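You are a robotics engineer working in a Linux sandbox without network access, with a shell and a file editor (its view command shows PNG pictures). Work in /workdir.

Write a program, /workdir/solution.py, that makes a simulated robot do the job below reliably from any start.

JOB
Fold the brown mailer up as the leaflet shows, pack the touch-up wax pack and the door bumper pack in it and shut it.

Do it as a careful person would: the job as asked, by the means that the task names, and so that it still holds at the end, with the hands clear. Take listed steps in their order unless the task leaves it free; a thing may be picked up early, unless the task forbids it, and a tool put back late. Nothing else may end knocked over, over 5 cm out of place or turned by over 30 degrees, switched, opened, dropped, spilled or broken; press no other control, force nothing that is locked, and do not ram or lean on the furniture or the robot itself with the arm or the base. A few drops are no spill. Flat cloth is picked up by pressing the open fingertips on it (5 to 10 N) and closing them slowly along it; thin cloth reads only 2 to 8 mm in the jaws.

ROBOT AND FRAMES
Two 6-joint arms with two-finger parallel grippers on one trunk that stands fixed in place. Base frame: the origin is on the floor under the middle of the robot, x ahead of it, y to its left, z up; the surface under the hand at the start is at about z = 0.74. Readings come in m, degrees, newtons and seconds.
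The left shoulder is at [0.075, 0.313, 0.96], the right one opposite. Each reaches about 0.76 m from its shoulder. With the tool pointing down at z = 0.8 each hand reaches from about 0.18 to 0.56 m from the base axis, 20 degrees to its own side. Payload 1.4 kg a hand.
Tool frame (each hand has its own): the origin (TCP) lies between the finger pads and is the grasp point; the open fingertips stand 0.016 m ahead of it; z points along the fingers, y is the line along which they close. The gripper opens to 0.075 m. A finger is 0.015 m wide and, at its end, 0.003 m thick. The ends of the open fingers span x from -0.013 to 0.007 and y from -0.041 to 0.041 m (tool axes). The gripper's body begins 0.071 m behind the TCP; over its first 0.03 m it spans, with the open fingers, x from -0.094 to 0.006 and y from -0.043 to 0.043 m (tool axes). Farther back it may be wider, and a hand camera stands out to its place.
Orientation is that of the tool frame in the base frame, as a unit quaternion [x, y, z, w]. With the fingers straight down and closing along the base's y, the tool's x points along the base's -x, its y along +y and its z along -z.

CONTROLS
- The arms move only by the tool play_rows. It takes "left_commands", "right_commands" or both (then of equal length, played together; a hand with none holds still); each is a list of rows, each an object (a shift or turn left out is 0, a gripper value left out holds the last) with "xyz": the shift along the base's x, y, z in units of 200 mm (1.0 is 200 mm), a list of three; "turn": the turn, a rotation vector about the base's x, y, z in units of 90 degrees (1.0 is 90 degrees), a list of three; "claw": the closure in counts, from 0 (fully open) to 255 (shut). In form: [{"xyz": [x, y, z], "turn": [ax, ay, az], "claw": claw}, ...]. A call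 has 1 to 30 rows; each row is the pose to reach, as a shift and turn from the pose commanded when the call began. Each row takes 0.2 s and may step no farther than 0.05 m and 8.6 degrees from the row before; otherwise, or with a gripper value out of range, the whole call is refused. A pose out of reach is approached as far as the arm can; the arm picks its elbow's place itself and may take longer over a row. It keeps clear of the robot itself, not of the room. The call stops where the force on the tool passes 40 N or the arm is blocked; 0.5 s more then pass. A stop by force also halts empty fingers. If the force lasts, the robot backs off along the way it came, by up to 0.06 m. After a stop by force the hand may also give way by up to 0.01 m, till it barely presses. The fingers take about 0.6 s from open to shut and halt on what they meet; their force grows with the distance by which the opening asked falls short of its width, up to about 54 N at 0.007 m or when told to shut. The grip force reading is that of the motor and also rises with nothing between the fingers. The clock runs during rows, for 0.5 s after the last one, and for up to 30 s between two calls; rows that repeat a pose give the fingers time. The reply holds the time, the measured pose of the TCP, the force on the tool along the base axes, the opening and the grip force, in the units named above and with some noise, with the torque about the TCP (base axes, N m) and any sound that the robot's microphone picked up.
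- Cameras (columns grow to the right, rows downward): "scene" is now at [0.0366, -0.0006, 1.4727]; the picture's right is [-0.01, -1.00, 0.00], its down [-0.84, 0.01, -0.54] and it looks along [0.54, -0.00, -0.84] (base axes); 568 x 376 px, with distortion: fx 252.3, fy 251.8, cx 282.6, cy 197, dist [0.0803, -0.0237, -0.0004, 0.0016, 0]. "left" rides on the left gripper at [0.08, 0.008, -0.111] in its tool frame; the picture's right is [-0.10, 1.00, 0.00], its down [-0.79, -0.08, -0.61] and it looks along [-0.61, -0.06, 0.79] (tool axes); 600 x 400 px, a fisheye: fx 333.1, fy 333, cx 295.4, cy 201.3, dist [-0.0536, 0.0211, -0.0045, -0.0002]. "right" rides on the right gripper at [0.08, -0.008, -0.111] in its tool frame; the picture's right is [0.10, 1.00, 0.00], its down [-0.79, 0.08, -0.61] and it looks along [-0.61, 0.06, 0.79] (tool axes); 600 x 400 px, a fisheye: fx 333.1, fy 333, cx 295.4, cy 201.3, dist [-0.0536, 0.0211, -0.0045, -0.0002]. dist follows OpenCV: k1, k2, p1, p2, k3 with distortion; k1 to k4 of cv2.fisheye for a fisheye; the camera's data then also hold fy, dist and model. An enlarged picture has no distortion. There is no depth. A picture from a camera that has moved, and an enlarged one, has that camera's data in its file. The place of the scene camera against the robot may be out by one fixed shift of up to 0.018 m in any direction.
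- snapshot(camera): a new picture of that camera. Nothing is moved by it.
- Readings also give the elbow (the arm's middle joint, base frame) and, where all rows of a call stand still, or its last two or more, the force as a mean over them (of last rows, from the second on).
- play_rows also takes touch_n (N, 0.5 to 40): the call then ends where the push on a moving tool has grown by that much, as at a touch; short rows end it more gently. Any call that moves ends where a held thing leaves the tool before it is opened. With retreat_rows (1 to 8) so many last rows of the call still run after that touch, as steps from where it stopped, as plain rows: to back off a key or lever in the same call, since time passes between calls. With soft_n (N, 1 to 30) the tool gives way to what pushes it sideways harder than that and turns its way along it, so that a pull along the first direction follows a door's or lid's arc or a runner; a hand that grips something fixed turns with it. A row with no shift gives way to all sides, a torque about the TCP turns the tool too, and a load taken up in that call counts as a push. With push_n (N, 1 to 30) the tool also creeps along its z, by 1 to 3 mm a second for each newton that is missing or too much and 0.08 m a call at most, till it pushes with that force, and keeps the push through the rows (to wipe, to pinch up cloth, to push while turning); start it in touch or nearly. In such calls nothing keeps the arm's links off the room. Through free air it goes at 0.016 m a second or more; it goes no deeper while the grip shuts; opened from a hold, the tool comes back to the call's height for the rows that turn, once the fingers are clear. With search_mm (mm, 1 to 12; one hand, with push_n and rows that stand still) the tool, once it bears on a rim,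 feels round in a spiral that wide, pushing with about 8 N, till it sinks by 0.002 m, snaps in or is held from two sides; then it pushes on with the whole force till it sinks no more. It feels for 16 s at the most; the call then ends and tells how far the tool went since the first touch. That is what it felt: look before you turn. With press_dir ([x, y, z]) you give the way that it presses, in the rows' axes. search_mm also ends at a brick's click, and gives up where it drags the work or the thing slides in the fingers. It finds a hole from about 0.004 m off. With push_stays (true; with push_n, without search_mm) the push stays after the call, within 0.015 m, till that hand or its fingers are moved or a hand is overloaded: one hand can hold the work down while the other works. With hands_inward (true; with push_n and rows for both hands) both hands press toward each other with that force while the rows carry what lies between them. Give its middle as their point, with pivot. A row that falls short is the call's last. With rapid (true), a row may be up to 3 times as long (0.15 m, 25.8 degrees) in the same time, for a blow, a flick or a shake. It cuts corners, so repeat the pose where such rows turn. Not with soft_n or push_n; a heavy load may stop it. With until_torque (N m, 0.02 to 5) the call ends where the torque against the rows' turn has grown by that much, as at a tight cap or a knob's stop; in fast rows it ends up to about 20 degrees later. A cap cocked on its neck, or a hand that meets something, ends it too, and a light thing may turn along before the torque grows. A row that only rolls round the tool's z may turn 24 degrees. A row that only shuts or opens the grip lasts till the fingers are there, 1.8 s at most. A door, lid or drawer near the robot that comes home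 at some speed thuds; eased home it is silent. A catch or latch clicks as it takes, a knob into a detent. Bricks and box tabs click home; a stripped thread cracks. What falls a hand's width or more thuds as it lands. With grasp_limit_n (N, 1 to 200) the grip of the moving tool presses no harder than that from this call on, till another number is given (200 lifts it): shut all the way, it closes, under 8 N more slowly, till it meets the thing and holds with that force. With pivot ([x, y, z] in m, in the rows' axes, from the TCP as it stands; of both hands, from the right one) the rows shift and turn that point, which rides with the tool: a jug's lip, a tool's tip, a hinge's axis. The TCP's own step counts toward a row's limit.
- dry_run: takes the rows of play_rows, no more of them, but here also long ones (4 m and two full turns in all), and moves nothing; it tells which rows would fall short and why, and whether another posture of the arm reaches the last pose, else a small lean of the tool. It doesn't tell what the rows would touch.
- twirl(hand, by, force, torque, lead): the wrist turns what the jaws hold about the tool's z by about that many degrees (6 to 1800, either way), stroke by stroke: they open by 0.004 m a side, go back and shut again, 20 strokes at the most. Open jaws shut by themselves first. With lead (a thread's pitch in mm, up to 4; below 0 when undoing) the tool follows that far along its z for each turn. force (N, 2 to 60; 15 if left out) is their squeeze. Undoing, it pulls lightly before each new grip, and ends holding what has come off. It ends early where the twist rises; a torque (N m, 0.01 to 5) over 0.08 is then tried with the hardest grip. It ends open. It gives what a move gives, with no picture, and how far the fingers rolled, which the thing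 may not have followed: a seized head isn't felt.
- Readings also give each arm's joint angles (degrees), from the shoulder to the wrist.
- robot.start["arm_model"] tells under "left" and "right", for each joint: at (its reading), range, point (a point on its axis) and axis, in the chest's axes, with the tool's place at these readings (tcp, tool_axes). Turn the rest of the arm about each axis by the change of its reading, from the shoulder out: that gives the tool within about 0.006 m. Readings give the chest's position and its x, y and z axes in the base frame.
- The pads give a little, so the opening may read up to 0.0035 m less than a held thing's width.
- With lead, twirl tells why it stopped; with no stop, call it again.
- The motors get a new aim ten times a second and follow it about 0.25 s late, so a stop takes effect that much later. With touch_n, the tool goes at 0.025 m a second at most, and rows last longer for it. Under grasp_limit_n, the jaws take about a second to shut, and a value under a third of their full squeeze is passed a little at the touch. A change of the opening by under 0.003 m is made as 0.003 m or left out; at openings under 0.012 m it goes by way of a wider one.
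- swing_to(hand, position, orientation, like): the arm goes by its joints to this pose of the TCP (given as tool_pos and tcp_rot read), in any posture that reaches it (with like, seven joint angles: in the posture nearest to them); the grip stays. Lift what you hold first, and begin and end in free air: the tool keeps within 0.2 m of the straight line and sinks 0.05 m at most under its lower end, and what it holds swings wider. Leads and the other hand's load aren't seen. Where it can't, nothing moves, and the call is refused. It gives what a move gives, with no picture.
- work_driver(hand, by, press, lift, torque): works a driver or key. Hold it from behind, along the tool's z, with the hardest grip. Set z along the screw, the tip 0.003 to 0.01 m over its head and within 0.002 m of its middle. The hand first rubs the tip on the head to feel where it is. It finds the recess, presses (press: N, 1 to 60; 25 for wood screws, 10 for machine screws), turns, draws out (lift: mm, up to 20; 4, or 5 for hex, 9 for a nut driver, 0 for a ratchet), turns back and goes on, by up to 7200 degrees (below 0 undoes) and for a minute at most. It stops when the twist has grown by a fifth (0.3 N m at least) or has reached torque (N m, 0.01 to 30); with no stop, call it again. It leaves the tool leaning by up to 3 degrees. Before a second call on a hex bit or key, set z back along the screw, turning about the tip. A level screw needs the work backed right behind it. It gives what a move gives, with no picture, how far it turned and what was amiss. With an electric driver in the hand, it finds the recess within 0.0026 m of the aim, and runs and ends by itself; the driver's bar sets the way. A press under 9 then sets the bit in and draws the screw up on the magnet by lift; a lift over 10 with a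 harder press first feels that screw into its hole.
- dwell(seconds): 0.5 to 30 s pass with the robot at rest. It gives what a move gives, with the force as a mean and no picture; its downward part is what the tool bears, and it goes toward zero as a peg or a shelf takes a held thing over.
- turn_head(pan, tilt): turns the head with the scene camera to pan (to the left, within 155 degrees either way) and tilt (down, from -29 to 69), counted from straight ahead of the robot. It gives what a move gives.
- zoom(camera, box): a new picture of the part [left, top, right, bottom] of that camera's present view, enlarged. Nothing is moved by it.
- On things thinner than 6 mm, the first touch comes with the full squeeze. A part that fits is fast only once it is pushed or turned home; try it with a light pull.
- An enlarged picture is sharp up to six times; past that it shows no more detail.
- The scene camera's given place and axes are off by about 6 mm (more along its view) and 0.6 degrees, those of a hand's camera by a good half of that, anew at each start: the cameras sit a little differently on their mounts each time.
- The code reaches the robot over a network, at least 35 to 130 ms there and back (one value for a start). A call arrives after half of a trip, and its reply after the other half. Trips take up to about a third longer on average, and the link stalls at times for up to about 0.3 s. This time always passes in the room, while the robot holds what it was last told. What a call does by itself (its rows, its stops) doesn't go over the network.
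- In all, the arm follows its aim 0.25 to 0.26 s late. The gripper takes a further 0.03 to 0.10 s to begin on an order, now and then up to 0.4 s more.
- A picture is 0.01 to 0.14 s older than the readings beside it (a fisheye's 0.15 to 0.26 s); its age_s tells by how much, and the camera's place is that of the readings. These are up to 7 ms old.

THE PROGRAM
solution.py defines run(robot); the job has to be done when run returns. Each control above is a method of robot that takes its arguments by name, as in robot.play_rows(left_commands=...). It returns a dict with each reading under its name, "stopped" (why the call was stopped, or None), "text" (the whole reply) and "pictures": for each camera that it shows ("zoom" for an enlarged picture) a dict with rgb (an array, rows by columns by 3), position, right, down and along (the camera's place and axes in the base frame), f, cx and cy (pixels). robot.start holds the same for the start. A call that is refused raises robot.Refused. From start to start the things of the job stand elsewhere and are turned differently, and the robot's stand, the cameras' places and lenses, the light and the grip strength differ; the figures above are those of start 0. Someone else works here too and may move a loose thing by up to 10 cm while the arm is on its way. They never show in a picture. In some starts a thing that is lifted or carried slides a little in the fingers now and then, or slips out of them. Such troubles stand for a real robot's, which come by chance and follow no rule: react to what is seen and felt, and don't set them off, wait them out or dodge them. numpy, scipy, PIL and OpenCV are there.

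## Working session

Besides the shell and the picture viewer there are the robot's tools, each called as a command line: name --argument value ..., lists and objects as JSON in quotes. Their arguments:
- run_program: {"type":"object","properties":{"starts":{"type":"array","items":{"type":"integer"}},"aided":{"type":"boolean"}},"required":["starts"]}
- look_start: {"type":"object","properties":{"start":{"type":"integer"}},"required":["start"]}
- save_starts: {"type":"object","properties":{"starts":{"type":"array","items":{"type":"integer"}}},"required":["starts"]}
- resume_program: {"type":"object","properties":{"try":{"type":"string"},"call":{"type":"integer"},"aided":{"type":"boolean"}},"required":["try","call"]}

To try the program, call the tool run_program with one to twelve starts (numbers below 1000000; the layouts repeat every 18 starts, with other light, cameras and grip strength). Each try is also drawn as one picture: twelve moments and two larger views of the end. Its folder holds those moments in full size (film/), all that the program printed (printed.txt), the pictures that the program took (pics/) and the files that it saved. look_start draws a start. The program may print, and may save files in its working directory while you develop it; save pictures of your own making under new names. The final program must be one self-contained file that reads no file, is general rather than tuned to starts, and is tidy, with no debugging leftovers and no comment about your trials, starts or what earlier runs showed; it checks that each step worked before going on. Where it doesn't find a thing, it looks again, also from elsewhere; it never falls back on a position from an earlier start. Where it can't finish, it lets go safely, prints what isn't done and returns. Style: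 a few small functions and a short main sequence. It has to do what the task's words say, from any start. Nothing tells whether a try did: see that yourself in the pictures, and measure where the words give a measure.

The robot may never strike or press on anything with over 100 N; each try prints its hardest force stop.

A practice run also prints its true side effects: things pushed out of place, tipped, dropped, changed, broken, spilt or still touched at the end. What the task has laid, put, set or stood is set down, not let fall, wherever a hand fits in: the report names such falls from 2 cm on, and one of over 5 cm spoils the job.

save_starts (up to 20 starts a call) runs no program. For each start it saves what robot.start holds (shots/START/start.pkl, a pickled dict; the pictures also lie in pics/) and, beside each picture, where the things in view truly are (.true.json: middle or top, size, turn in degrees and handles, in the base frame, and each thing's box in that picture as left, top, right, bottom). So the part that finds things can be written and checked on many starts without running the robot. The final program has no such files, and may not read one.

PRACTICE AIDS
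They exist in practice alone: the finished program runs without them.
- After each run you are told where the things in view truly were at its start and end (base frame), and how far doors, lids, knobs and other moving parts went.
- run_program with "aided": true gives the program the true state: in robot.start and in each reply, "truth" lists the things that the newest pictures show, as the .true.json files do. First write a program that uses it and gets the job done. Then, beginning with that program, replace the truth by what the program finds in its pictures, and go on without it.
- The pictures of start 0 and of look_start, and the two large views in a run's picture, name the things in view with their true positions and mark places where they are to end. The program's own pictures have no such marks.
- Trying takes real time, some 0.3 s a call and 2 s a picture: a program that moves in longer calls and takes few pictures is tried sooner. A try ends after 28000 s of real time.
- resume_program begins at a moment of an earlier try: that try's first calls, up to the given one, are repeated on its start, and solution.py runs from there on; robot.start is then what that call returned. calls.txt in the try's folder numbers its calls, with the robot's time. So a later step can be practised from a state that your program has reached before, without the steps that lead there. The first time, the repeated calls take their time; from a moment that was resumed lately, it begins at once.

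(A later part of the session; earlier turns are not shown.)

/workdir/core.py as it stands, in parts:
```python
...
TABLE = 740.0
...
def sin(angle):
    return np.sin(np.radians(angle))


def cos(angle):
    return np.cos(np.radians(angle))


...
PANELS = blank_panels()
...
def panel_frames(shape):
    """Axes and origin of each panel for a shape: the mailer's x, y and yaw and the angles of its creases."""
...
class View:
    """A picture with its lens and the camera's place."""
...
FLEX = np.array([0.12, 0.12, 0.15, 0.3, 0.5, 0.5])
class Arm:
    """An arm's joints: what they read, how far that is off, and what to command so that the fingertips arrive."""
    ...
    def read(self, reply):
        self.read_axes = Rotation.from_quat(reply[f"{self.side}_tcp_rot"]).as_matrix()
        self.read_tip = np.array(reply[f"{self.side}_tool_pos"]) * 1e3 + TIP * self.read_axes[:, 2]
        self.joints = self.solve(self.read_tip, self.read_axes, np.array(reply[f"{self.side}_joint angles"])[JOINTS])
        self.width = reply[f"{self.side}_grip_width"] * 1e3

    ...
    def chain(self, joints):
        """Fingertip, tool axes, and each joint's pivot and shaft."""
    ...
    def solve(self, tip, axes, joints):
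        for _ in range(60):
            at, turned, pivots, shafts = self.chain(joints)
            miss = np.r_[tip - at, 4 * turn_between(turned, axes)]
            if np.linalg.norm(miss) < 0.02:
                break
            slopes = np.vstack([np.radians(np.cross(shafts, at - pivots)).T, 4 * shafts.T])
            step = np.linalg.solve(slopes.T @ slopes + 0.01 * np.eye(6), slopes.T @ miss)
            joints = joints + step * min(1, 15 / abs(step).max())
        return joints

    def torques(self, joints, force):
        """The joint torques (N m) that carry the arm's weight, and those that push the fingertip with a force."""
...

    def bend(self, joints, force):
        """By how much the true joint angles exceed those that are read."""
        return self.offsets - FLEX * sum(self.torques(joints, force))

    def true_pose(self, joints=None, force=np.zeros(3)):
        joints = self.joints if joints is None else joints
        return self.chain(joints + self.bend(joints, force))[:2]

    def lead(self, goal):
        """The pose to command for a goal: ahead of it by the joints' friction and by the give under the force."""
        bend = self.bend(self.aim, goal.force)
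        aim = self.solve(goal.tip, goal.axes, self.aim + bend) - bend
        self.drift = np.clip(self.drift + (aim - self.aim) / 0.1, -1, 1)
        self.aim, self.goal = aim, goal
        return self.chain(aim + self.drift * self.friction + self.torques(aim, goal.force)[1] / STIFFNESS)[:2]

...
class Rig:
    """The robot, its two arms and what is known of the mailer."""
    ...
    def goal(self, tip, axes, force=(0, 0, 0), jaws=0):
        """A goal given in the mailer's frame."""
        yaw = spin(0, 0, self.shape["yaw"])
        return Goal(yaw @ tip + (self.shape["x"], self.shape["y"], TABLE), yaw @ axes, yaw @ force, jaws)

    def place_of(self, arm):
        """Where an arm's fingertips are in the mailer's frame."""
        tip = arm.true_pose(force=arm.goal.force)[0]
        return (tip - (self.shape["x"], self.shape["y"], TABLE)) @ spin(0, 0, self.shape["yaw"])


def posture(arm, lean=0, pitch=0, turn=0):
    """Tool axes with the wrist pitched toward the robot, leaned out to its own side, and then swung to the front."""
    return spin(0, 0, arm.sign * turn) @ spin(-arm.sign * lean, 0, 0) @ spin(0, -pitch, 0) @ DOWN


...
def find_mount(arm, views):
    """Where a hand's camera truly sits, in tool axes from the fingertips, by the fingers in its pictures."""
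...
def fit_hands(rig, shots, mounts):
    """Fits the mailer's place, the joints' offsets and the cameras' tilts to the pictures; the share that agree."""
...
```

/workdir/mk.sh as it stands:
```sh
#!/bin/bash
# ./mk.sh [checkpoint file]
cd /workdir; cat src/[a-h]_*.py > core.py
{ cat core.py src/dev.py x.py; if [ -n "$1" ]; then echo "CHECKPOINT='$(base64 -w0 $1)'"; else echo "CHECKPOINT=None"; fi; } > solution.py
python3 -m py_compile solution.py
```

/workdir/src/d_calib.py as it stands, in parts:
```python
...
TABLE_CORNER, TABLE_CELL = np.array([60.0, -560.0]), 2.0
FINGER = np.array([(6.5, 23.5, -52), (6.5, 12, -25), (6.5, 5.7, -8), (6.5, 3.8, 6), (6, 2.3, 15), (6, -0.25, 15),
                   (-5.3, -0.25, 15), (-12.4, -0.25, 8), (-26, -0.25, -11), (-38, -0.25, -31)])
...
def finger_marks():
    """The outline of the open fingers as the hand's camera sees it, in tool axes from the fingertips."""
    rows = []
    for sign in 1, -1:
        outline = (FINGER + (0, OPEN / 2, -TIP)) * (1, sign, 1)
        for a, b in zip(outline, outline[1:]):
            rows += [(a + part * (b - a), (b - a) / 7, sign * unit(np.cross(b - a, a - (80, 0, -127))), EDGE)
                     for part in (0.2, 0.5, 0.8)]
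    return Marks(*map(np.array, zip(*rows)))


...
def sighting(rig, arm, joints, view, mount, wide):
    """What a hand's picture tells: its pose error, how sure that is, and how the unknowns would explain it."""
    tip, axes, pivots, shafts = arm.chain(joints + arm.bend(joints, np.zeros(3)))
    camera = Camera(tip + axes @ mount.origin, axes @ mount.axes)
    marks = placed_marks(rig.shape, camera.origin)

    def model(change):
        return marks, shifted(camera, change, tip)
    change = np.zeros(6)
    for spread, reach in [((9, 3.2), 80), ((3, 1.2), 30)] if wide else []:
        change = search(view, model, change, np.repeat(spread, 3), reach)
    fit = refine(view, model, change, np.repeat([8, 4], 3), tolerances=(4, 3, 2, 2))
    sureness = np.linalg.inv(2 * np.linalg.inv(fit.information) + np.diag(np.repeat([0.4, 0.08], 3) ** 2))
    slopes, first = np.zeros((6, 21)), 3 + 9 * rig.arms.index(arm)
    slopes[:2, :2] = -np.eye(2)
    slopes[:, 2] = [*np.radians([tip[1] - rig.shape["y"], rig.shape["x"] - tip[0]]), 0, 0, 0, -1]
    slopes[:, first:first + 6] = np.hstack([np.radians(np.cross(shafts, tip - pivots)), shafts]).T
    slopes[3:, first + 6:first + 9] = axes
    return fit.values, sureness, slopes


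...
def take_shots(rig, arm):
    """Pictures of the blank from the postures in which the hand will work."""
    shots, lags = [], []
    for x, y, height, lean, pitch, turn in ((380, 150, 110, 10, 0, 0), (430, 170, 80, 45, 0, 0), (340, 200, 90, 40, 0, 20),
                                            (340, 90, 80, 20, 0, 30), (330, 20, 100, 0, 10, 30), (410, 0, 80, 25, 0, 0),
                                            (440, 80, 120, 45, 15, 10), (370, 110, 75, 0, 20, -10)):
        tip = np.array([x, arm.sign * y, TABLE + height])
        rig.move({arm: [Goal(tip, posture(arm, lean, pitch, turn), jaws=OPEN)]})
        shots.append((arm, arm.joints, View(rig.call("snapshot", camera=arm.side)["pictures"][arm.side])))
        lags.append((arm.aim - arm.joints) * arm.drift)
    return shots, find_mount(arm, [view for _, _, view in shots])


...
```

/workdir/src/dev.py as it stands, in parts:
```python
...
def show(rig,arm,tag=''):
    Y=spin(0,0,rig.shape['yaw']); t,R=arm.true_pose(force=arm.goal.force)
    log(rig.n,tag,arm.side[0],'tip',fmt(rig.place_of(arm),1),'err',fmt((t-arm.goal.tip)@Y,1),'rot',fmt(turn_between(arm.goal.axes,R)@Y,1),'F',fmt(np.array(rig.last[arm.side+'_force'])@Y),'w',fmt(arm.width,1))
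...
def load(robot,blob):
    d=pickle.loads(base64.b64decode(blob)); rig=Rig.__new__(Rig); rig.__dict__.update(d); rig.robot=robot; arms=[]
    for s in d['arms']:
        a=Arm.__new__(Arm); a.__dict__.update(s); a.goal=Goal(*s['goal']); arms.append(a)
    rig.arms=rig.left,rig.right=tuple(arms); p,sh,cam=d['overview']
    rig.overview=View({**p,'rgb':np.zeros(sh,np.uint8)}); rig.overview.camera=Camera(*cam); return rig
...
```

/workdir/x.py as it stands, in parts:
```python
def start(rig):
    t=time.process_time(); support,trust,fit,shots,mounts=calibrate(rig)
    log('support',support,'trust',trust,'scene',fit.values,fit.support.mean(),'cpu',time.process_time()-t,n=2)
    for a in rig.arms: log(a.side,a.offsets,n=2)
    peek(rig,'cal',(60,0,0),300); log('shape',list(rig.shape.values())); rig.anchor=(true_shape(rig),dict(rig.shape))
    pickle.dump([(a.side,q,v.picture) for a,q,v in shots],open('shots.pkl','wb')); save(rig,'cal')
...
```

run_program --starts '[15,11]' --aided true

```text
start 15: the program ran to its end; ended at 215 s after 123 calls; force stops 0; side effects: none; picture: runs/011_start15/film.png
truly, at the start (base frame, m): brown mailer middle [0.444, -0.122, 0.741], turned -93.0 degrees; touch-up wax pack middle [0.457, 0.304, 0.749], turned -124.0 degrees; brown mailer inside top [0.448, -0.122, 0.743], turned -93.0 degrees; door bumper pack middle [0.457, -0.43, 0.749], turned 15.0 degrees; brown mailer right inner wall middle [0.433, -0.315, 0.741], turned to 0.0 degrees (shut 90.0, open 0.0); brown mailer right front ear middle [0.351, -0.232, 0.741], turned to -0.0 degrees (shut 90.0, open 0.0); black bar pull middle [0.531, 0.7, 0.825], turned -95.0 degrees; brown mailer right wall top middle [0.435, -0.281, 0.741], turned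 to 0.0 degrees (shut 90.0, open 0.0); cabinet hinge carton middle [0.37, 0.78, 0.832], turned 180.0 degrees; brown mailer right outer wall middle [0.437, -0.246, 0.741], turned to -0.0 degrees (shut 90.0, open 0.0)
truly, at the end (base frame, m): brown mailer middle [0.434, -0.068, 0.742], turned -94.0 degrees; touch-up wax pack middle [0.457, 0.304, 0.749], turned -124.0 degrees; brown mailer inside top [0.438, -0.068, 0.743], turned -94.0 degrees; door bumper pack middle [0.457, -0.43, 0.749], turned 15.0 degrees; brown mailer right inner wall middle [0.422, -0.261, 0.742], turned to 0.3 degrees (shut 90.0, open 0.0); brown mailer right wall top middle [0.424, -0.227, 0.742], turned to -0.3 degrees (shut 90.0, open 0.0); brown mailer right front ear middle [0.34, -0.177, 0.742], turned to 1.1 degrees (shut 90.0, open 0.0); brown mailer right outer wall middle [0.426, -0.192, 0.742], turned to 0.0 degrees (shut 90.0, open 0.0); brown mailer right back ear middle [0.513, -0.188, 0.742], turned to 0.1 degrees (shut 90.0, open 0.0); cabinet hinge carton middle [0.37, 0.78, 0.832], turned 180.0 degrees; brown mailer left inner wall middle [0.447, 0.126, 0.742], turned to 0.0 degrees (shut 90.0, open 0.0); brown mailer front wall middle [0.347, -0.062, 0.742], turned to 0.0 degrees (shut 90.0, open 0.0); brown mailer left wall top middle [0.445, 0.092, 0.742], turned to -0.0 degrees (shut 90.0, open 0.0); brown mailer left front ear middle [0.355, 0.053, 0.742], turned to 0.7 degrees (shut 90.0, open 0.0)
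truly, parts that move: brown mailer right inner wall turns from 90 (shut) to 0 (open) degrees: 0 at the start, 0 to 0.3 on the way, 0.3 at the end; brown mailer right front ear turns from 90 (shut) to 0 (open) degrees: -0 at the start, -0 to 1.1 on the way, 1.1 at the end; brown mailer right wall top turns from 90 (shut) to 0 (open) degrees: 0 at the start, -0.3 to 0.3 on the way, -0.3 at the end; brown mailer right outer wall turns from 90 (shut) to 0 (open) degrees: -0 at the start, -0 to 1.1 on the way, 0 at the end; brown mailer right back ear turns from 90 (shut) to 0 (open) degrees: 0 at the start, 0 to 0.1 on the way, 0.1 at the end; brown mailer front wall turns from 90 (shut) to 0 (open) degrees: 0 at the start, 0 to 1.5 on the way, 0 at the end; brown mailer left inner wall turns from 90 (shut) to 0 (open) degrees: 0 at the start, 0 to 0.1 on the way, 0 at the end; brown mailer left wall top turns from 90 (shut) to 0 (open) degrees: 0 at the start, 0 to 0.4 on the way, -0 at the end

start 11: the program ran to its end; ended at 65 s after 49 calls; force stops 0; side effects: care box left side is still touched; picture: runs/011_start11/film.png
truly, at the start (base frame, m): brown mailer middle [0.404, -0.057, 0.741], turned -54.0 degrees; touch-up wax pack middle [0.473, 0.249, 0.749], turned 162.0 degrees; brown mailer inside top [0.407, -0.055, 0.743], turned -54.0 degrees; door bumper pack middle [0.513, -0.408, 0.749], turned 157.0 degrees; black bar pull middle [0.531, 0.65, 0.825], turned -95.0 degrees; cabinet hinge carton middle [0.37, 0.73, 0.832], turned 180.0 degrees; brown mailer right front ear middle [0.402, -0.201, 0.741], turned to -0.0 degrees (shut 90.0, open 0.0); brown mailer left lid wing middle [0.482, 0.131, 0.741], turned to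 0.0 degrees (shut 90.0, open 0.0); brown mailer left inner wall middle [0.289, 0.099, 0.741], turned to 0.0 degrees (shut 90.0, open 0.0)
truly, at the end (base frame, m): brown mailer middle [0.409, -0.062, 0.741], turned -53.0 degrees; touch-up wax pack middle [0.473, 0.249, 0.749], turned 162.0 degrees; brown mailer inside top [0.412, -0.06, 0.743], turned -53.0 degrees; door bumper pack middle [0.513, -0.408, 0.749], turned 157.0 degrees; brown mailer left outer wall middle [0.334, 0.038, 0.741], turned to -0.0 degrees (shut 90.0, open 0.0); brown mailer left wall top middle [0.313, 0.066, 0.741], turned to 0.0 degrees (shut 90.0, open 0.0); brown mailer left inner wall middle [0.293, 0.093, 0.742], turned to -0.0 degrees (shut 90.0, open 0.0); brown mailer left front ear middle [0.271, -0.022, 0.742], turned to 0.0 degrees (shut 90.0, open 0.0); brown mailer left back ear middle [0.41, 0.082, 0.742], turned to 0.0 degrees (shut 90.0, open 0.0); brown mailer front wall middle [0.339, -0.115, 0.742], turned to 0.0 degrees (shut 90.0, open 0.0); brown mailer back wall middle [0.48, -0.009, 0.741], turned to -0.0 degrees (shut 90.0, open 0.0); brown mailer left lid wing middle [0.486, 0.127, 0.742], turned to 0.0 degrees (shut 90.0, open 0.0); brown mailer lid middle [0.549, 0.042, 0.741], turned to -0.0 degrees (shut 90.0, open 0.0); brown mailer right front ear middle [0.409, -0.206, 0.742], turned to 0.0 degrees (shut 90.0, open 0.0); brown mailer right outer wall middle [0.484, -0.162, 0.742], turned to 0.0 degrees (shut 90.0, open 0.0); brown mailer right back ear middle [0.548, -0.102, 0.742], turned to 0.0 degrees (shut 90.0, open 0.0)
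truly, parts that move: brown mailer right front ear turns from 90 (shut) to 0 (open) degrees: -0 at the start, -0 to -0 on the way, 0 at the end; brown mailer left lid wing turns from 90 (shut) to 0 (open) degrees: 0 at the start, 0 to 0 on the way, 0 at the end; brown mailer left inner wall turns from 90 (shut) to 0 (open) degrees: 0 at the start, 0 to 0 on the way, -0 at the end; brown mailer front wall turns from 90 (shut) to 0 (open) degrees: 0 at the start, 0 to 0 on the way, 0 at the end; brown mailer right inner wall turns from 90 (shut) to 0 (open) degrees: 0 at the start, 0 to 0 on the way, 0 at the end; brown mailer right wall top turns from 90 (shut) to 0 (open) degrees: 0 at the start, 0 to 0 on the way, 0 at the end; brown mailer right outer wall turns from 90 (shut) to 0 (open) degrees: -0 at the start, -0 to -0 on the way, 0 at the end; brown mailer left wall top turns from 90 (shut) to 0 (open) degrees: 0 at the start, 0 to 0 on the way, 0 at the end
```

```bash
cd /workdir; cat runs/011_start15/log.txt | cut -c1-150; cat runs/011_start11/log.txt | cut -c1-200
```

```text
support 0.29 trust 0.89 0.95 0.94 0.94 0.80 0.68 0.69 0.58 0.11 0.94 0.21 0.53 0.88 0.97 0.02 0.09 scene -3.24 18.24 7.61 0.15 0.00 1.63 0.40 cpu 5.52
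left -0.98 -2.31 1.51 -3.61 0.40 2.25
right 0.59 -1.98 -3.24 1.55 0.80 -2.18
40 cal TRUE 444 -122 -3  
shape 451.2 -111.5 -1.6
CHECKPOINT cal call 40
42 hover l tip -16.5 72.5 13.4 err -16.5 12.5 1.4 rot -1.5 -1.6 0.2 F 2 -2 -0 w 0.0
43 2N l tip -16.9 71.6 2.3 err -16.9 11.6 0.3 rot -1.2 -1.3 0.0 F 4 -2 4 w 0.0
44 10N l tip -15.1 71.2 6.5 err -15.1 11.2 4.5 rot -1.6 -2.1 0.1 F -2 2 12 w 0.0
47 hover l tip -13.0 134.7 13.8 err -13.0 4.7 1.8 rot 0.1 -0.7 0.2 F -5 0 1 w 0.0
48 2N l tip -11.3 134.9 2.9 err -11.3 4.9 0.9 rot 0.2 0.9 0.1 F -8 1 6 w 0.0
49 10N l tip -10.0 132.4 6.0 err -10.0 2.4 4.0 rot -0.1 2.3 -0.2 F -10 3 16 w 0.0
50 (0, 0, -18) l tip -7.8 131.4 9.5 err -7.8 1.4 7.5 rot -0.2 4.0 -0.2 F -4 3 24 w 0.0
51 (6, 0, -18) l tip -9.8 132.3 7.9 err -9.8 2.3 5.9 rot -0.6 3.9 -0.0 F -9 2 23 w 0.0
52 (-6, 0, -18) l tip -7.2 130.9 11.2 err -7.2 0.9 9.2 rot -0.8 5.0 -0.2 F 1 5 24 w 0.0
53 (0, 6, -18) l tip -6.9 131.1 10.3 err -6.9 1.1 8.3 rot -1.1 4.6 -0.1 F -0 -4 22 w 0.0
54 (0, -6, -18) l tip -8.6 131.0 9.4 err -8.6 1.0 7.4 rot -1.4 4.3 0.3 F -4 9 21 w 0.0
55 (0, 0, -10) l tip -9.9 131.1 6.3 err -9.9 1.1 4.3 rot -1.6 3.3 0.4 F 3 -1 8 w 0.0
58 hover l tip -27.9 246.4 15.0 err -7.9 1.4 3.0 rot 0.1 -0.9 0.0 F -0 0 1 w 0.0
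59 2N l tip -27.4 247.9 2.2 err -7.4 2.9 0.2 rot 0.4 -1.2 -0.2 F -3 -0 4 w 0.0
60 10N l tip -24.8 248.5 4.2 err -4.8 3.5 2.2 rot 0.7 0.3 0.1 F -6 0 14 w 0.0
63 hover l tip -85.4 21.3 17.8 err -5.4 1.3 5.8 rot -1.3 -0.9 -0.2 F 3 -3 1 w 0.0
64 2N l tip -86.4 23.4 5.4 err -6.4 3.4 3.4 rot -0.4 -0.3 -0.1 F -4 4 3 w 0.0
65 10N l tip -85.4 20.6 8.9 err -5.4 0.6 6.9 rot 0.2 0.2 -0.3 F -3 3 14 w 0.0
83 hover r tip -0.3 -59.7 16.6 err -0.3 0.3 4.6 rot 0.2 -0.2 0.3 F 0 -2 6 w 0.0
84 2N r tip 0.2 -59.7 16.9 err 0.2 0.3 14.9 rot 0.1 -0.3 0.1 F -1 -1 10 w 0.0
85 10N r tip 2.1 -59.5 18.9 err 2.1 0.5 16.9 rot 0.1 -0.5 0.3 F -3 -2 20 w 0.0
88 hover r tip -0.7 -131.5 14.9 err -0.7 -1.5 2.9 rot 0.1 -0.4 0.0 F 0 2 3 w 0.0
89 2N r tip -0.4 -128.2 14.1 err -0.4 1.8 12.1 rot 1.3 -0.0 -0.4 F -5 0 9 w 0.0
90 10N r tip 0.7 -128.5 16.1 err 0.7 1.5 14.1 rot 1.3 -0.2 -0.5 F -4 0 18 w 0.0
91 (0, 0, -18) r tip 2.3 -128.3 18.3 err 2.3 1.7 16.3 rot 1.7 -0.4 -0.7 F 1 -2 25 w 0.0
92 (6, 0, -18) r tip 5.0 -129.3 17.5 err 5.0 0.7 15.5 rot 1.9 -0.7 -1.0 F -7 0 20 w 0.0
93 (-6, 0, -18) r tip 6.4 -128.1 19.2 err 6.4 1.9 17.2 rot 2.0 -0.7 -0.8 F 6 -0 24 w 0.0
94 (0, 6, -18) r tip 7.4 -127.0 18.7 err 7.4 3.0 16.7 rot 2.7 -1.2 -1.0 F 0 -8 22 w 0.0
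95 (0, -6, -18) r tip 7.3 -127.1 18.6 err 7.3 2.9 16.6 rot 2.7 -0.9 -1.2 F -2 6 20 w 0.0
96 (0, 0, -10) r tip 5.6 -126.1 16.6 err 5.6 3.9 14.6 rot 2.5 -0.6 -0.9 F 3 -3 11 w 0.0
99 hover r tip -18.8 -245.9 13.4 err 1.2 -0.9 1.4 rot 0.0 -0.3 -0.1 F 2 0 1 w 0.0
100 2N r tip -17.7 -246.2 12.9 err 2.3 -1.2 10.9 rot -0.0 -0.5 -0.1 F -0 -1 10 w 0.0
101 10N r tip -16.7 -246.5 14.7 err 3.3 -1.5 12.7 rot 0.0 -0.8 -0.2 F 1 -1 18 w 0.0
104 hover r tip -82.9 -17.3 18.0 err -2.9 2.7 6.0 rot 0.1 -0.1 0.2 F -2 -1 8 w 0.0
105 2N r tip -82.2 -17.3 17.8 err -2.2 2.7 15.8 rot -0.1 -0.1 0.3 F -5 -2 17 w 0.0
106 10N r tip -80.7 -16.0 19.6 err -0.7 4.0 17.6 rot 0.1 -0.3 0.5 F -5 -2 27 w 0.0
123 end TRUE 434 -68 -4  rfe=1
support 0.26 trust 0.04 0.74 0.42 0.26 0.04 0.63 0.11 0.01 0.11 0.76 0.39 0.04 0.01 0.85 0.80 0.07 scene -12.12 -23.05 8.86 -0.13 0.06 0.30 0.38 cpu 5.23
left 0.72 -3.66 0.61 -0.53 1.92 1.38
right 0.04 -1.19 -0.98 5.49 -0.30 1.86
40 cal TRUE 404 -57 36  
shape 394.6 -68.1 36.5
CHECKPOINT cal call 40
42 hover l tip -0.2 60.3 15.3 err -0.2 0.3 3.3 rot -0.3 -0.3 -0.2 F 1 1 4 w 0.0
43 2N l tip -0.2 60.1 15.5 err -0.2 0.1 13.5 rot -0.4 -0.3 -0.2 F 1 5 9 w 0.0
44 10N l tip 0.6 57.9 18.3 err 0.6 -2.1 16.3 rot -0.7 -0.4 -0.2 F -0 3 18 w 0.0
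47 hover l tip 0.6 126.9 16.3 err 0.6 -3.1 4.3 rot -0.8 -0.2 -0.3 F 0 1 5 w 0.0
48 2N l tip 2.7 116.6 16.7 err 2.7 -13.4 14.7 rot -3.9 -0.8 -0.8 F -1 2 7 w 0.0
49 play_rows None ["left hand out of reach, approached as far as the arm can: row 1 (row 1: the arm would meet the robot's body; short by 0.014 m and 3.0 degrees)"]
Traceback (most recent call last):
  File "solution.py", line 675, in run
    try: experiment(rig)
         ~~~~~~~~~~^^^^^
  File "solution.py", line 692, in experiment
    rig.move({arm:[rig.goal((u,s*v,2),R,(0,0,-10))]},4); show(rig,arm,'10N')
    ~~~~~~~~^^^^^^^^^^^^^^^^^^^^^^^^^^^^^^^^^^^^^^^^^^^
  File "solution.py", line 433, in move
    raise Trouble(f"a move was cut short ({reply['stopped'] or 'out of reach'})")
<run_path>.Trouble: a move was cut short (out of reach)
```

```bash
cd /workdir; sed -i 's/sign \* unit(np.cross(b - a, a - (80, 0, -127)))/sign * unit(np.cross(a - (80, 0, -127), b - a))/' src/d_calib.py; ./mk.sh; cat > t9.py <<'E'
from core import *
import pickle,sys
np.set_printoptions(precision=2,suppress=True,linewidth=170)
for run in sys.argv[1:]:
    REC,PICS=pickle.load(open(f'runs/{run}/rec.pkl','rb'))
    for c in REC[:24]:
        for h,a in c['arms'].items():
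            R=Rotation.from_quat(c['r'][h+'_tcp_rot']).as_matrix(); t=np.array(c['r'][h+'_tool_pos'])*1e3+16*R[:,2]
            print(c['n'],h[0],'read-cmd',(t-a['cmd'][0]).round(0),'q-aim',a['q']-a['aim'],a['drift'].round(0))
E
python3 t9.py 011_start15; head -c 900 runs/011_start15/calls.txt
```

```text
1 l read-cmd [ 0.  0. -1.] q-aim [ 0.05  0.    0.12 -0.11  0.06 -0.18] [-1. -1.  1. -1. -1. -1.]
1 r read-cmd [ 1. -0.  0.] q-aim [ 0.62 -0.13  0.03 -0.01  0.02  0.39] [ 1. -1.  1. -1. -1.  1.]
6 l read-cmd [-3.  4.  0.] q-aim [ 0.11  0.21  0.01 -0.08  0.    0.  ] [ 1.  1. -1. -1. -1.  1.]
8 l read-cmd [-3.  1.  3.] q-aim [-0.08 -0.52  0.36  0.44  0.4  -0.34] [-1.  1. -1.  1. -1. -1.]
10 l read-cmd [-1. -1.  0.] q-aim [-0.26 -0.3   0.22  0.23 -0.11 -0.36] [-1. -1.  1. -1.  1.  1.]
12 l read-cmd [-2. -2.  1.] q-aim [ 0.63  0.05  0.28 -0.4   0.39  0.45] [ 1.  1. -1.  1.  1.  1.]
14 l read-cmd [-1.  0.  2.] q-aim [ 0.27 -0.04 -0.01  0.17  0.17  0.14] [ 1.  1. -1.  1.  1.  1.]
16 l read-cmd [-0.  0.  3.] q-aim [-0.09 -0.35  0.29 -0.04  0.1  -0.15] [-1.  1. -1.  1. -1. -1.]
18 l read-cmd [ 1. -0. -3.] q-aim [-0.18  0.13 -0.27  0.33 -0.21 -0.11] [-1. -1.  1. -1. -1.  1.]
20 l read-cmd [-1. -1.  0.] q-aim [ 0.18  0.02  0.49 -0.4  -0.05  0.14] [ 1.  1. -1.  1.  1. -1.]
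22 l read-cmd [-1. -2. -1.] q-aim [-0.14  0.44 -0.02  0.22 -0.   -0.37] [-1.  1. -1.  1.  1. -1.]
23 r read-cmd [-2. -4. -0.] q-aim [-0.06  0.27  0.05 -0.18 -0.12 -0.27] [ 1.  1. -1. -1. -1.  1.]
25 r read-cmd [-2. -0.  0.] q-aim [-0.08 -0.35  0.69 -0.36  0.29 -0.21] [-1.  1. -1.  1. -1. -1.]
27 r read-cmd [0. 3. 1.] q-aim [ 0.19 -0.5   0.22 -0.29  0.16  0.31] [-1. -1.  1. -1.  1.  1.]
29 r read-cmd [-0. -2.  1.] q-aim [-0.08  0.12  0.12 -0.1   0.14 -0.01] [ 1.  1. -1.  1.  1.  1.]
31 r read-cmd [-1. -1.  1.] q-aim [ 0.15  0.07  0.16 -0.04  0.21 -0.2 ] [ 1.  1. -1.  1.  1.  1.]
33 r read-cmd [-0.  2.  3.] q-aim [ 0.13 -0.17  0.18 -0.29  0.22  0.1 ] [-1.  1. -1.  1. -1. -1.]
35 r read-cmd [ 1.  0. -4.] q-aim [-0.07  0.09 -0.18  0.29  0.15 -0.03] [-1. -1.  1. -1. -1.  1.]
37 r read-cmd [2. 1. 3.] q-aim [ 0.07 -0.09 -0.02 -0.23  0.08 -0.27] [ 1.  1. -1.  1.  1. -1.]
39 r read-cmd [ 0.  4. -2.] q-aim [ 0.39  0.06  0.53 -0.34  0.33  0.73] [-1.  1. -1.  1.  1. -1.]
41 l read-cmd [-2.  6. -4.] q-aim [ 0.01 -7.11 16.38 -8.31 -0.12 -0.  ] [ 1.  1. -1. -1. -1.  1.]
42 l read-cmd [4. 2. 7.] q-aim [-0.08 -8.45 16.34 -9.01 -0.22  0.05] [ 1.  1. -1. -1. -1.  1.]
43 l read-cmd [ 3. -1. 13.] q-aim [ 0.08 -7.05 13.91 -7.6  -0.1  -0.02] [ 1.  1. -1. -1. -1.  1.]
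44 l read-cmd [  8. -11.  45.] q-aim [  0.03  -9.79  18.42 -10.27   0.     0.05] [ 1.  1. -1. -1.  0.  1.]
45 l read-cmd [ -2.   6. -12.] q-aim [ 0.06 -5.89 13.32 -6.44 -0.12 -0.07] [ 1. -1. -1.  1. -1.  1.]
1 1.6 s play_rows
2 2.7 s turn_head
3 2.8 s snapshot
4 3.0 s zoom
5 4.1 s zoom
6 7.1 s play_rows
7 7.2 s snapshot
8 9.3 s play_rows
9 9.4 s snapshot
10 10.8 s play_rows
11 10.9 s snapshot
12 12.6 s play_rows
13 12.7 s snapshot
14 14.3 s play_rows
15 14.5 s snapshot
16 16.7 s play_rows
17 16.8 s snapshot
18 18.7 s play_rows
19 18.8 s snapshot
20 21.3 s play_rows
21 21.4 s snapshot
22 24.5 s play_rows
23 27.4 s play_rows
24 27.5 s snapshot
25 29.5 s play_rows
26 29.6 s snapshot
27 31.1 s play_rows
28 31.2 s snapshot
29 32.9 s play_rows
30 33.0 s snapshot
31 34.6 s play_rows
32 34.7 s snapshot
33 37.0 s play_rows
34 37.1 s snapshot
35 39.0 s play_rows
36 39.1 s snapshot
37 41.7 s play_rows
38 41.8 s snapshot
39 44.9 s play_rows
40 48.8 s zoom
41 53.1 s play_rows
42 54.8 s play_rows
43 56.3 s play_rows
44 57.7 s play_rows
45 60.3 s play_rows
46 62.7 s play_rows
47 64.4 s play_rows
48 65.8 s 
```

```bash
cd /workdir; cat > t9.py <<'E'
from core import *
import pickle,sys,base64
np.set_printoptions(precision=2,suppress=True,linewidth=170)
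run='011_start15'
REC,PICS=pickle.load(open(f'runs/{run}/rec.pkl','rb')); ck=pickle.load(open(f'runs/{run}/ck_cal.pkl','rb'))
for h,st,(lo,hi),(p0,p1) in zip(('left','right'),ck['arms'],((67,80),(108,121)),((47,56),(83,107))):
    A=Arm.__new__(Arm); A.__dict__.update(st)
    E=np.array([(c['arms'][h]['aim']+c['arms'][h]['drift']*c['arms'][h]['fr']-c['arms'][h]['q']) for c in REC if lo<=c['n']<=hi and h in c['arms']])
    D=np.array([c['arms'][h]['drift'] for c in REC if lo<=c['n']<=hi and h in c['arms']])
    print(h); print(np.hstack([E*np.sign(D),D.round(1)]))
    X=[];Y=[]
    for c in REC:
        if p0<=c['n']<=p1+15 and h in c['arms'] and not 57<c['n']<67:
            a=c['arms'][h]; qc=A.solve(*a['cmd'],a['q']); tip,R,P,S=A.chain(a['q']); tcp=tip-16*R[:,2]
            X.append(qc-a['q']); Y.append(-((S*np.cross(tcp-P,c['r'][h+'_force'])).sum(1)/1e3+S@c['r'][h+'_ft_torque']))
    X,Y=np.array(X),np.array(Y)
    print('K',[round(np.polyfit(X[:,j],Y[:,j],1)[0]*57.3) for j in range(6)],'corr',[round(np.corrcoef(X[:,j],Y[:,j])[0,1],2) for j in range(6)],'range',np.ptp(X,axis=0))
E
python3 t9.py; cat > t10.py <<'E'
from core import *
import pickle,sys
np.set_printoptions(precision=2,suppress=True,linewidth=170)
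for run in sys.argv[1:]:
    REC,PICS=pickle.load(open(f'runs/{run}/rec.pkl','rb')); ck=pickle.load(open(f'runs/{run}/ck_cal.pkl','rb')); S=pickle.load(open(f'runs/{run}/shots.pkl','rb'))
    rig=Rig.__new__(Rig); rig.shape=dict(ck['shape']); rig.arms=[]; shots=[]; mounts={}
    for st in ck['arms']:
        A=Arm.__new__(Arm); A.__dict__.update(st); A.offsets=np.zeros(6); rig.arms.append(A)
        mine=[(A,q,View(p)) for h,q,p in S if h==A.side]; shots+=mine; A.read_tip,A.read_axes=A.chain(mine[-1][1])[:2]
        mounts[A]=find_mount(A,[v for _,_,v in mine]); print(mounts[A].origin)
    print(fit_hands(rig,shots,mounts),rig.shape)
    for A in rig.arms:
        print(A.offsets)
        for c in REC:
            a=c['arms'].get(A.side)
            if a and -11<a['goal'][2][2]<-1:
                F=-np.array(c['r'][A.side+'_force']); print('  %.0fN z %.1f'%(F[2],A.true_pose(a['q'],F)[0][2]-TABLE),end='')
        print()
E
python3 t10.py 011_start15 011_start11
```

```text
left
[[   0.32   69.3   144.15  -73.72    0.48    0.64   -1.      1.     -1.     -1.     -1.     -1.  ]
 [   0.25   87.35  181.76  -93.45    0.54    0.16   -1.      1.     -1.     -1.     -1.     -1.  ]
 [   0.39  -65.93 -134.75  -69.42    0.42    0.41    1.     -1.      1.     -1.      1.      1.  ]
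 [   0.2    76.57  159.15   81.63    0.32    0.34   -1.      1.     -1.      1.     -1.      1.  ]
 [   0.17  -83.37  173.1   -88.55    0.5     0.29   -1.     -1.     -1.     -1.     -1.      0.7 ]
 [   0.06   79.7  -162.7   -83.4     0.41    0.36   -1.      1.      1.     -1.     -1.     -1.  ]
 [   0.09  -75.98 -158.43   81.43    0.28    0.27   -1.     -1.      1.      1.      1.     -1.  ]
 [   0.24   79.77  162.61  -83.05    0.54    0.41   -1.      1.     -1.     -1.     -1.      1.  ]
 [   0.35  -84.88  176.18   91.      0.52    0.37    1.     -1.     -1.      1.      1.     -1.  ]
 [   0.2   -76.51 -156.17  -80.07    0.36    0.1    -1.     -1.      1.     -1.     -1.      1.  ]
 [   0.26   78.37  159.35  -81.82    0.07    0.31    1.      1.     -1.     -1.      1.      1.  ]
 [   0.16  -80.15  166.47   85.91    0.36    0.38    1.     -1.     -1.      1.      1.      1.  ]
 [   0.33   82.53  171.39  -87.65    0.57    0.3    -1.      1.     -1.     -1.     -1.      1.  ]
 [   0.24  -70.9  -144.97  -74.85    0.49    0.48   -1.     -1.      1.     -1.     -1.     -1.  ]]
K [65, 72, 84, 9, 10, 9] corr [np.float64(0.87), np.float64(0.95), np.float64(0.89), np.float64(0.38), np.float64(0.97), np.float64(0.91)] range [ 3.78  9.12  4.49 11.67 20.83  4.97]
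right
[[ 0.44  0.54  0.16 -0.02  0.73  0.52 -1.    1.   -1.    1.   -1.   -1.  ]
 [ 0.6   0.7   0.72  0.96  0.55  0.68  1.    1.    1.   -1.    1.    1.  ]
 [ 0.08  0.82  0.49  0.42  0.48  0.25 -1.   -1.   -1.    1.   -1.   -1.  ]
 [ 0.2   0.63  0.68  0.28  0.32  0.39  1.    1.   -1.   -1.    1.    1.  ]
 [ 0.19  0.59  0.28  0.31  0.34  0.4   1.   -1.    1.    1.    1.   -1.  ]
 [ 0.43  0.9   0.76  0.06  0.43  0.21 -1.    1.   -1.    1.   -1.   -1.  ]
 [ 0.62  0.83  0.56  0.52  0.9   0.39 -1.    1.   -1.    1.   -1.   -1.  ]
 [ 0.07  0.81  0.24  0.6   0.36  0.39  1.    1.    1.   -1.    1.    1.  ]
 [ 0.2   0.5   0.28  0.71  0.29  0.42  1.   -1.    1.   -1.    1.    1.  ]
 [ 0.08  0.19  0.52  0.37  0.19  0.07 -1.    0.   -1.    1.   -1.   -1.  ]
 [ 0.21  0.45  0.94  1.06  0.18  0.3   1.    1.    1.   -1.   -1.    1.  ]
 [ 0.35  0.47  0.28  0.54  0.62  0.23 -1.   -1.    1.    1.   -1.   -1.  ]
 [ 0.26  0.66  0.28  0.06  0.4   0.39  1.    1.   -1.    1.    1.   -1.  ]
 [ 0.02  0.71  0.24  0.21  0.11  0.22  1.   -1.    1.   -1.   -0.6   1.  ]]
K [71, 73, 75, 9, 10, 9] corr [np.float64(0.79), np.float64(0.96), np.float64(0.82), np.float64(0.66), np.float64(0.97), np.float64(0.88)] range [ 3.67  8.56  5.2  16.99 20.98  5.81]
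[  73.74    4.32 -122.17]
[  83.18   -6.55 -125.61]
[0.91 1.   0.9  0.99 0.98 0.97 0.99 1.   0.5  1.   0.82 0.89 0.99 0.88 0.97 0.99] {'x': np.float64(449.31102525778044), 'y': np.float64(-123.90632421285831), 'yaw': np.float64(-3.47788462954776)}
[ 0.47 -2.26  0.74 -3.24  0.41  2.03]
  -4N z 8.0  -12N z 9.5  -6N z 4.7  -16N z 8.2  -8N z 8.5  -4N z 4.2  -14N z 6.2  -3N z 6.4  -14N z 12.4
[-0.16 -2.23  0.51 -1.85  0.49 -0.63]
  -10N z 7.3  -20N z 9.0  -9N z 6.6  -18N z 9.5  -11N z 7.9  -10N z 4.6  -18N z 6.7  -17N z 9.7  -27N z 12.4
[  79.14    8.25 -132.07]
[  80.11   -7.67 -128.63]
[0.77 0.99 0.86 0.98 0.81 0.97 0.93 1.   0.96 0.96 0.88 0.9  0.98 0.92 0.41 0.99] {'x': np.float64(390.8012023561502), 'y': np.float64(-68.96842628300959), 'yaw': np.float64(34.11864818671934)}
[ 2.74 -2.13  0.5  -1.18  1.78  2.15]
  -9N z 6.5  -18N z 10.5  -7N z 11.7  -7N z 11.4
[-2.12 -1.89  1.18  3.64  0.48  2.86]
```

```bash
cd /workdir
python3 - <<'E'
import re
p='/workdir/src/c_arm.py'; s=open(p).read()
s=s.replace("""            joints = joints + step * min(1, 15 / abs(step).max())
""","""            joints = joints + step * min(1, 15 / abs(step).max())
            joints[2] = min(joints[2], self.straight - 8)
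""")
open(p,'w').write(s)
E
python3 - <<'E'
import pickle,numpy as np,sys
sys.path.insert(0,'/workdir')
from core import *
st=pickle.load(open('/workdir/shots/4/start.pkl','rb')); A=Arm('left',st); q=A.home.copy()
for e in range(20,200,15):
    q[2]=e; t,R,P,S=A.chain(q); print(e,np.linalg.norm(P[3]-P[1]).round(),end='; ')
E
sed -i 's/            joints\[2\] = min(joints\[2\], self.straight - 8)/            joints[2] = max(joints[2], 22)/' src/c_arm.py
```

```text
20 516.0; 35 507.0; 50 491.0; 65 466.0; 80 432.0; 95 392.0; 110 345.0; 125 292.0; 140 234.0; 155 172.0; 170 107.0; 185 41.0; 
```

```bash
cd /workdir; sed -i 's/max(joints\[2\], 22)/max(joints[2], 28)/' src/c_arm.py
python3 - <<'E'
p='/workdir/src/c_arm.py'; s=open(p).read()
s=s.replace('''    def bend(self, joints, force):
        """By how much the true joint angles exceed those that are read."""
        return self.offsets - FLEX * sum(self.torques(joints, force))

    def true_pose(self, joints=None, force=np.zeros(3)):
        joints = self.joints if joints is None else joints
        return self.chain(joints + self.bend(joints, force))[:2]
''','''    def bend(self, joints):
        """By how much the true joint angles exceed those that are read."""
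        return self.offsets - FLEX * self.torques(joints, np.zeros(3))[0]

    def true_pose(self, joints=None):
        joints = self.joints if joints is None else joints
        return self.chain(joints + self.bend(joints))[:2]
''').replace("self.bend(self.aim, goal.force)","self.bend(self.aim)").replace("arm.true_pose(force=arm.goal.force)[0]","arm.true_pose()[0]")
open(p,'w').write(s)
p='/workdir/src/d_calib.py'; s=open(p).read()
s=s.replace("arm.bend(joints, np.zeros(3))","arm.bend(joints)").replace("    shots, lags = [], []","    shots = []").replace("        lags.append((arm.aim - arm.joints) * arm.drift)\n","")
s=s.replace("(6, 2.3, 15), (6, -0.25, 15),","(6, 2.3, 15), (6, -0.25, 15),")
open(p,'w').write(s)
p='/workdir/src/dev.py'; s=open(p).read()
s=s.replace("arm.true_pose(force=arm.goal.force)","arm.true_pose()")
open(p,'w').write(s)
E
cat > chk.py <<'E'
"""design aid: clearance of the gripper to the panels"""
from core import *
import pickle
ZS=[16,8,-8,-11,-31,-43,-49,-52,-57]; XS=[-5,-12,-25,-28,-45,-60,-80,-92,-92]; TS=[2.3,3.5,6,7,15,20,23,24,24]
def cloud(w):
    P=[];L=[]
    for z in np.r_[np.arange(16,-10,-2.),np.arange(-10,-72,-4.)]:
        x0=np.interp(-z,-np.array(ZS),XS); t=np.interp(-z,-np.array(ZS),TS)
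        for s in (1,-1):
            for x in np.linspace(x0,6.5,int((6.5-x0)/3)+2):
                for y in np.linspace(0,t,int(t/3)+2):
                    if y in(0,t) or x in(x0,6.5) or z==16: P.append((x,s*(w/2+y),z)); L.append(('tip' if z>6 else 'fin')+('' if w<5 else '+-'[s<0]))
    def box(x0,x1,y0,y1,z0,z1,l):
        for x in np.linspace(x0,x1,int((x1-x0)/5)+2):
            for y in np.linspace(y0,y1,int((y1-y0)/5)+2):
                for z in np.linspace(z0,z1,int((z1-z0)/5)+2):
                    if x in(x0,x1) or y in(y0,y1) or z in(z0,z1): P.append((x,y,z)); L.append(l)
    box(-94,6,-43,43,-88,-71,'rail'); box(-74,-14,-30,30,-230,-88,'wrist'); box(-14,95,-16,16,-125,-101,'cam')
    return np.array(P)-(0,0,16),np.array(L)
CL={}
def slab(P,outline):
    a=outline; b=np.roll(a,-1,0); d=P[:,None,:2]-a; e=b-a; f=np.clip((d*e).sum(-1)/(e*e).sum(-1),0,1)
    dist=np.linalg.norm(d-f[...,None]*e,axis=-1).min(1); c=e[:,0]*d[...,1]-e[:,1]*d[...,0]
    dist[(c>=0).all(1)|(c<=0).all(1)]=0
    return np.hypot(dist,np.maximum(abs(P[:,2])-1.4,0))
ck=pickle.load(open('runs/011_start15/ck_cal.pkl','rb')); ARMS={}
for st in ck['arms']:
    A=Arm.__new__(Arm); A.__dict__.update(st); A.offsets=np.zeros(6); ARMS[A.side]=A
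L_,R_=ARMS['left'],ARMS['right']
AB={'front wall':'F','back wall':'B','left front ear':'lfe','right front ear':'rfe','left back ear':'lbe','right back ear':'rbe','left outer wall':'lo','left wall top':'lt','left inner wall':'li','right outer wall':'ro','right wall top':'rt','right inner wall':'ri','lid':'L','left lid wing':'lw','right lid wing':'rw','tuck flap':'T','floor':'floor'}
def check(tag,arm,tip,R,w=0,x=390,y=0,near=8,**ang):
    shape=dict(x=0,y=0,yaw=0,**{k:ang[v] for k,v in AB.items() if v in ang})
    if w not in CL: CL[w]=cloud(w)
    C,Lb=CL[w]; P=C@R.T+tip+(0,0,TABLE); out=[]
    for n,(ax,o) in panel_frames(shape).items():
        d=slab((P-o)@ax,PANELS[n].outline)
        s=' '.join('%s%.0f'%(l,d[Lb==l].min()) for l in sorted(set(Lb[d<near])))
        if s: out.append(AB[n]+':'+s)
    big=~np.char.startswith(Lb,'tip')&~np.char.startswith(Lb,'fin'); low=P[big,2].min()-TABLE
    q=arm.solve(np.array(tip,float)+(x,y,TABLE),R,arm.home); t,RR,Pv,_=arm.chain(q); miss=np.linalg.norm(t-tip-(x,y,TABLE))
    m=np.minimum(q-arm.limits[:,0],arm.limits[:,1]-q); m[2]=q[2]-28
    print('%-10s'%tag,np.round(tip).astype(int),'| '+', '.join(out),'| low %.0f xmin %.0f wrist x%.0f z%.0f | j%d margin %.0f'%(low,P[:,0].min()+x,Pv[3:,0].min(),Pv[3:,2].min(),m.argmin()+1,m.min()),'MISS %.0f'%miss if miss>.5 else '')
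E
cat > d1.py <<'E'
from chk import *
def wallpt(a,r,v,under=2): return np.array([56.6+r*cos(a)+under*sin(a),v,1.4+r*sin(a)-under*cos(a)])
for x in (280,450):
  print('x',x)
  check('hold',L_,(0,45,3),posture(L_,25,30),x=x,B=90)
  check('hold2',L_,(0,150,3),posture(L_,40,0),x=x,B=140)
  check('land',R_,(145,-129,0),posture(R_,25,0,40),x=x)
  check('land2',R_,(185,-143,0),posture(R_,25,25,0),x=x)
x=390
for a,r,v,l,p,t,rw in ((0,90,-90,50,0,30,65),(20,90,-88,55,0,30,55),(45,85,-75,55,0,15,35),(70,75,-70,55,0,0,30),(85,52,-70,55,0,0,30),(110,50,-70,50,0,0,30),(140,50,-70,45,0,0,30),(140,50,-70,35,20,0,30)):
    check('a%d'%a,R_,wallpt(a,r,v,5),posture(R_,l,p,t),B=a,rw=rw)
E
./mk.sh; python3 d1.py
```

```text
x 280
hold       [ 0 45  3] | floor:fin3 tip0 | low 45 xmin 127 wrist x196 z878 | j4 margin 55 
hold2      [  0 150   3] | lo:fin6 tip0, lt:fin5 tip2, li:fin7 tip7 | low 42 xmin 185 wrist x316 z856 | j5 margin 48 
land       [ 145 -129    0] | rw:tip5 | low 61 xmin 305 wrist x384 z873 | j6 margin 62 
land2      [ 185 -143    0] | rw:fin8 tip4 | low 51 xmin 319 wrist x390 z878 | j5 margin 71 
x 450
hold       [ 0 45  3] | floor:fin3 tip0 | low 45 xmin 297 wrist x357 z878 | j4 margin 73 
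hold2      [  0 150   3] | lo:fin6 tip0, lt:fin5 tip2, li:fin7 tip7 | low 42 xmin 355 wrist x489 z856 | j5 margin 48 
land       [ 145 -129    0] | rw:tip5 | low 61 xmin 475 wrist x555 z873 | j3 margin 28 
land2      [ 185 -143    0] | rw:fin8 tip4 | low 51 xmin 489 wrist x561 z878 | j3 margin 25 
a0         [147 -90  -4] | L:tip4, rw:fin5 tip3 | low 19 xmin 395 wrist x461 z831 | j5 margin 51 
a20        [143 -88  27] | L:tip1, rw:fin1 tip1 | low 42 xmin 388 wrist x448 z852 | j5 margin 48 
a45        [120 -75  58] | L:fin0 tip0, rw:fin0 tip0 | low 73 xmin 386 wrist x478 z882 | j5 margin 39 
a70        [ 87 -70  70] | L:fin0 tip0, rw:fin0 rail0 tip3 | low 85 xmin 382 wrist x503 z894 | j5 margin 34 
a85        [ 66 -70  53] | B:fin0 tip0, L:fin0 tip4, rbe:fin0, rw:fin0 | low 67 xmin 361 wrist x482 z877 | j5 margin 34 
a110       [ 44 -70  50] | B:fin0 tip0, L:fin1 tip3, rbe:fin1, rw:fin2 | low 73 xmin 339 wrist x460 z885 | j5 margin 40 
a140       [ 22 -70  37] | B:fin3 tip0, L:fin6 tip6, rbe:fin8, rw:fin8 | low 68 xmin 317 wrist x438 z881 | j5 margin 45 
a140       [ 22 -70  37] | B:fin0 tip0, L:fin2 tip3, rw:fin3 | low 78 xmin 274 wrist x352 z903 | j5 margin 65 
```

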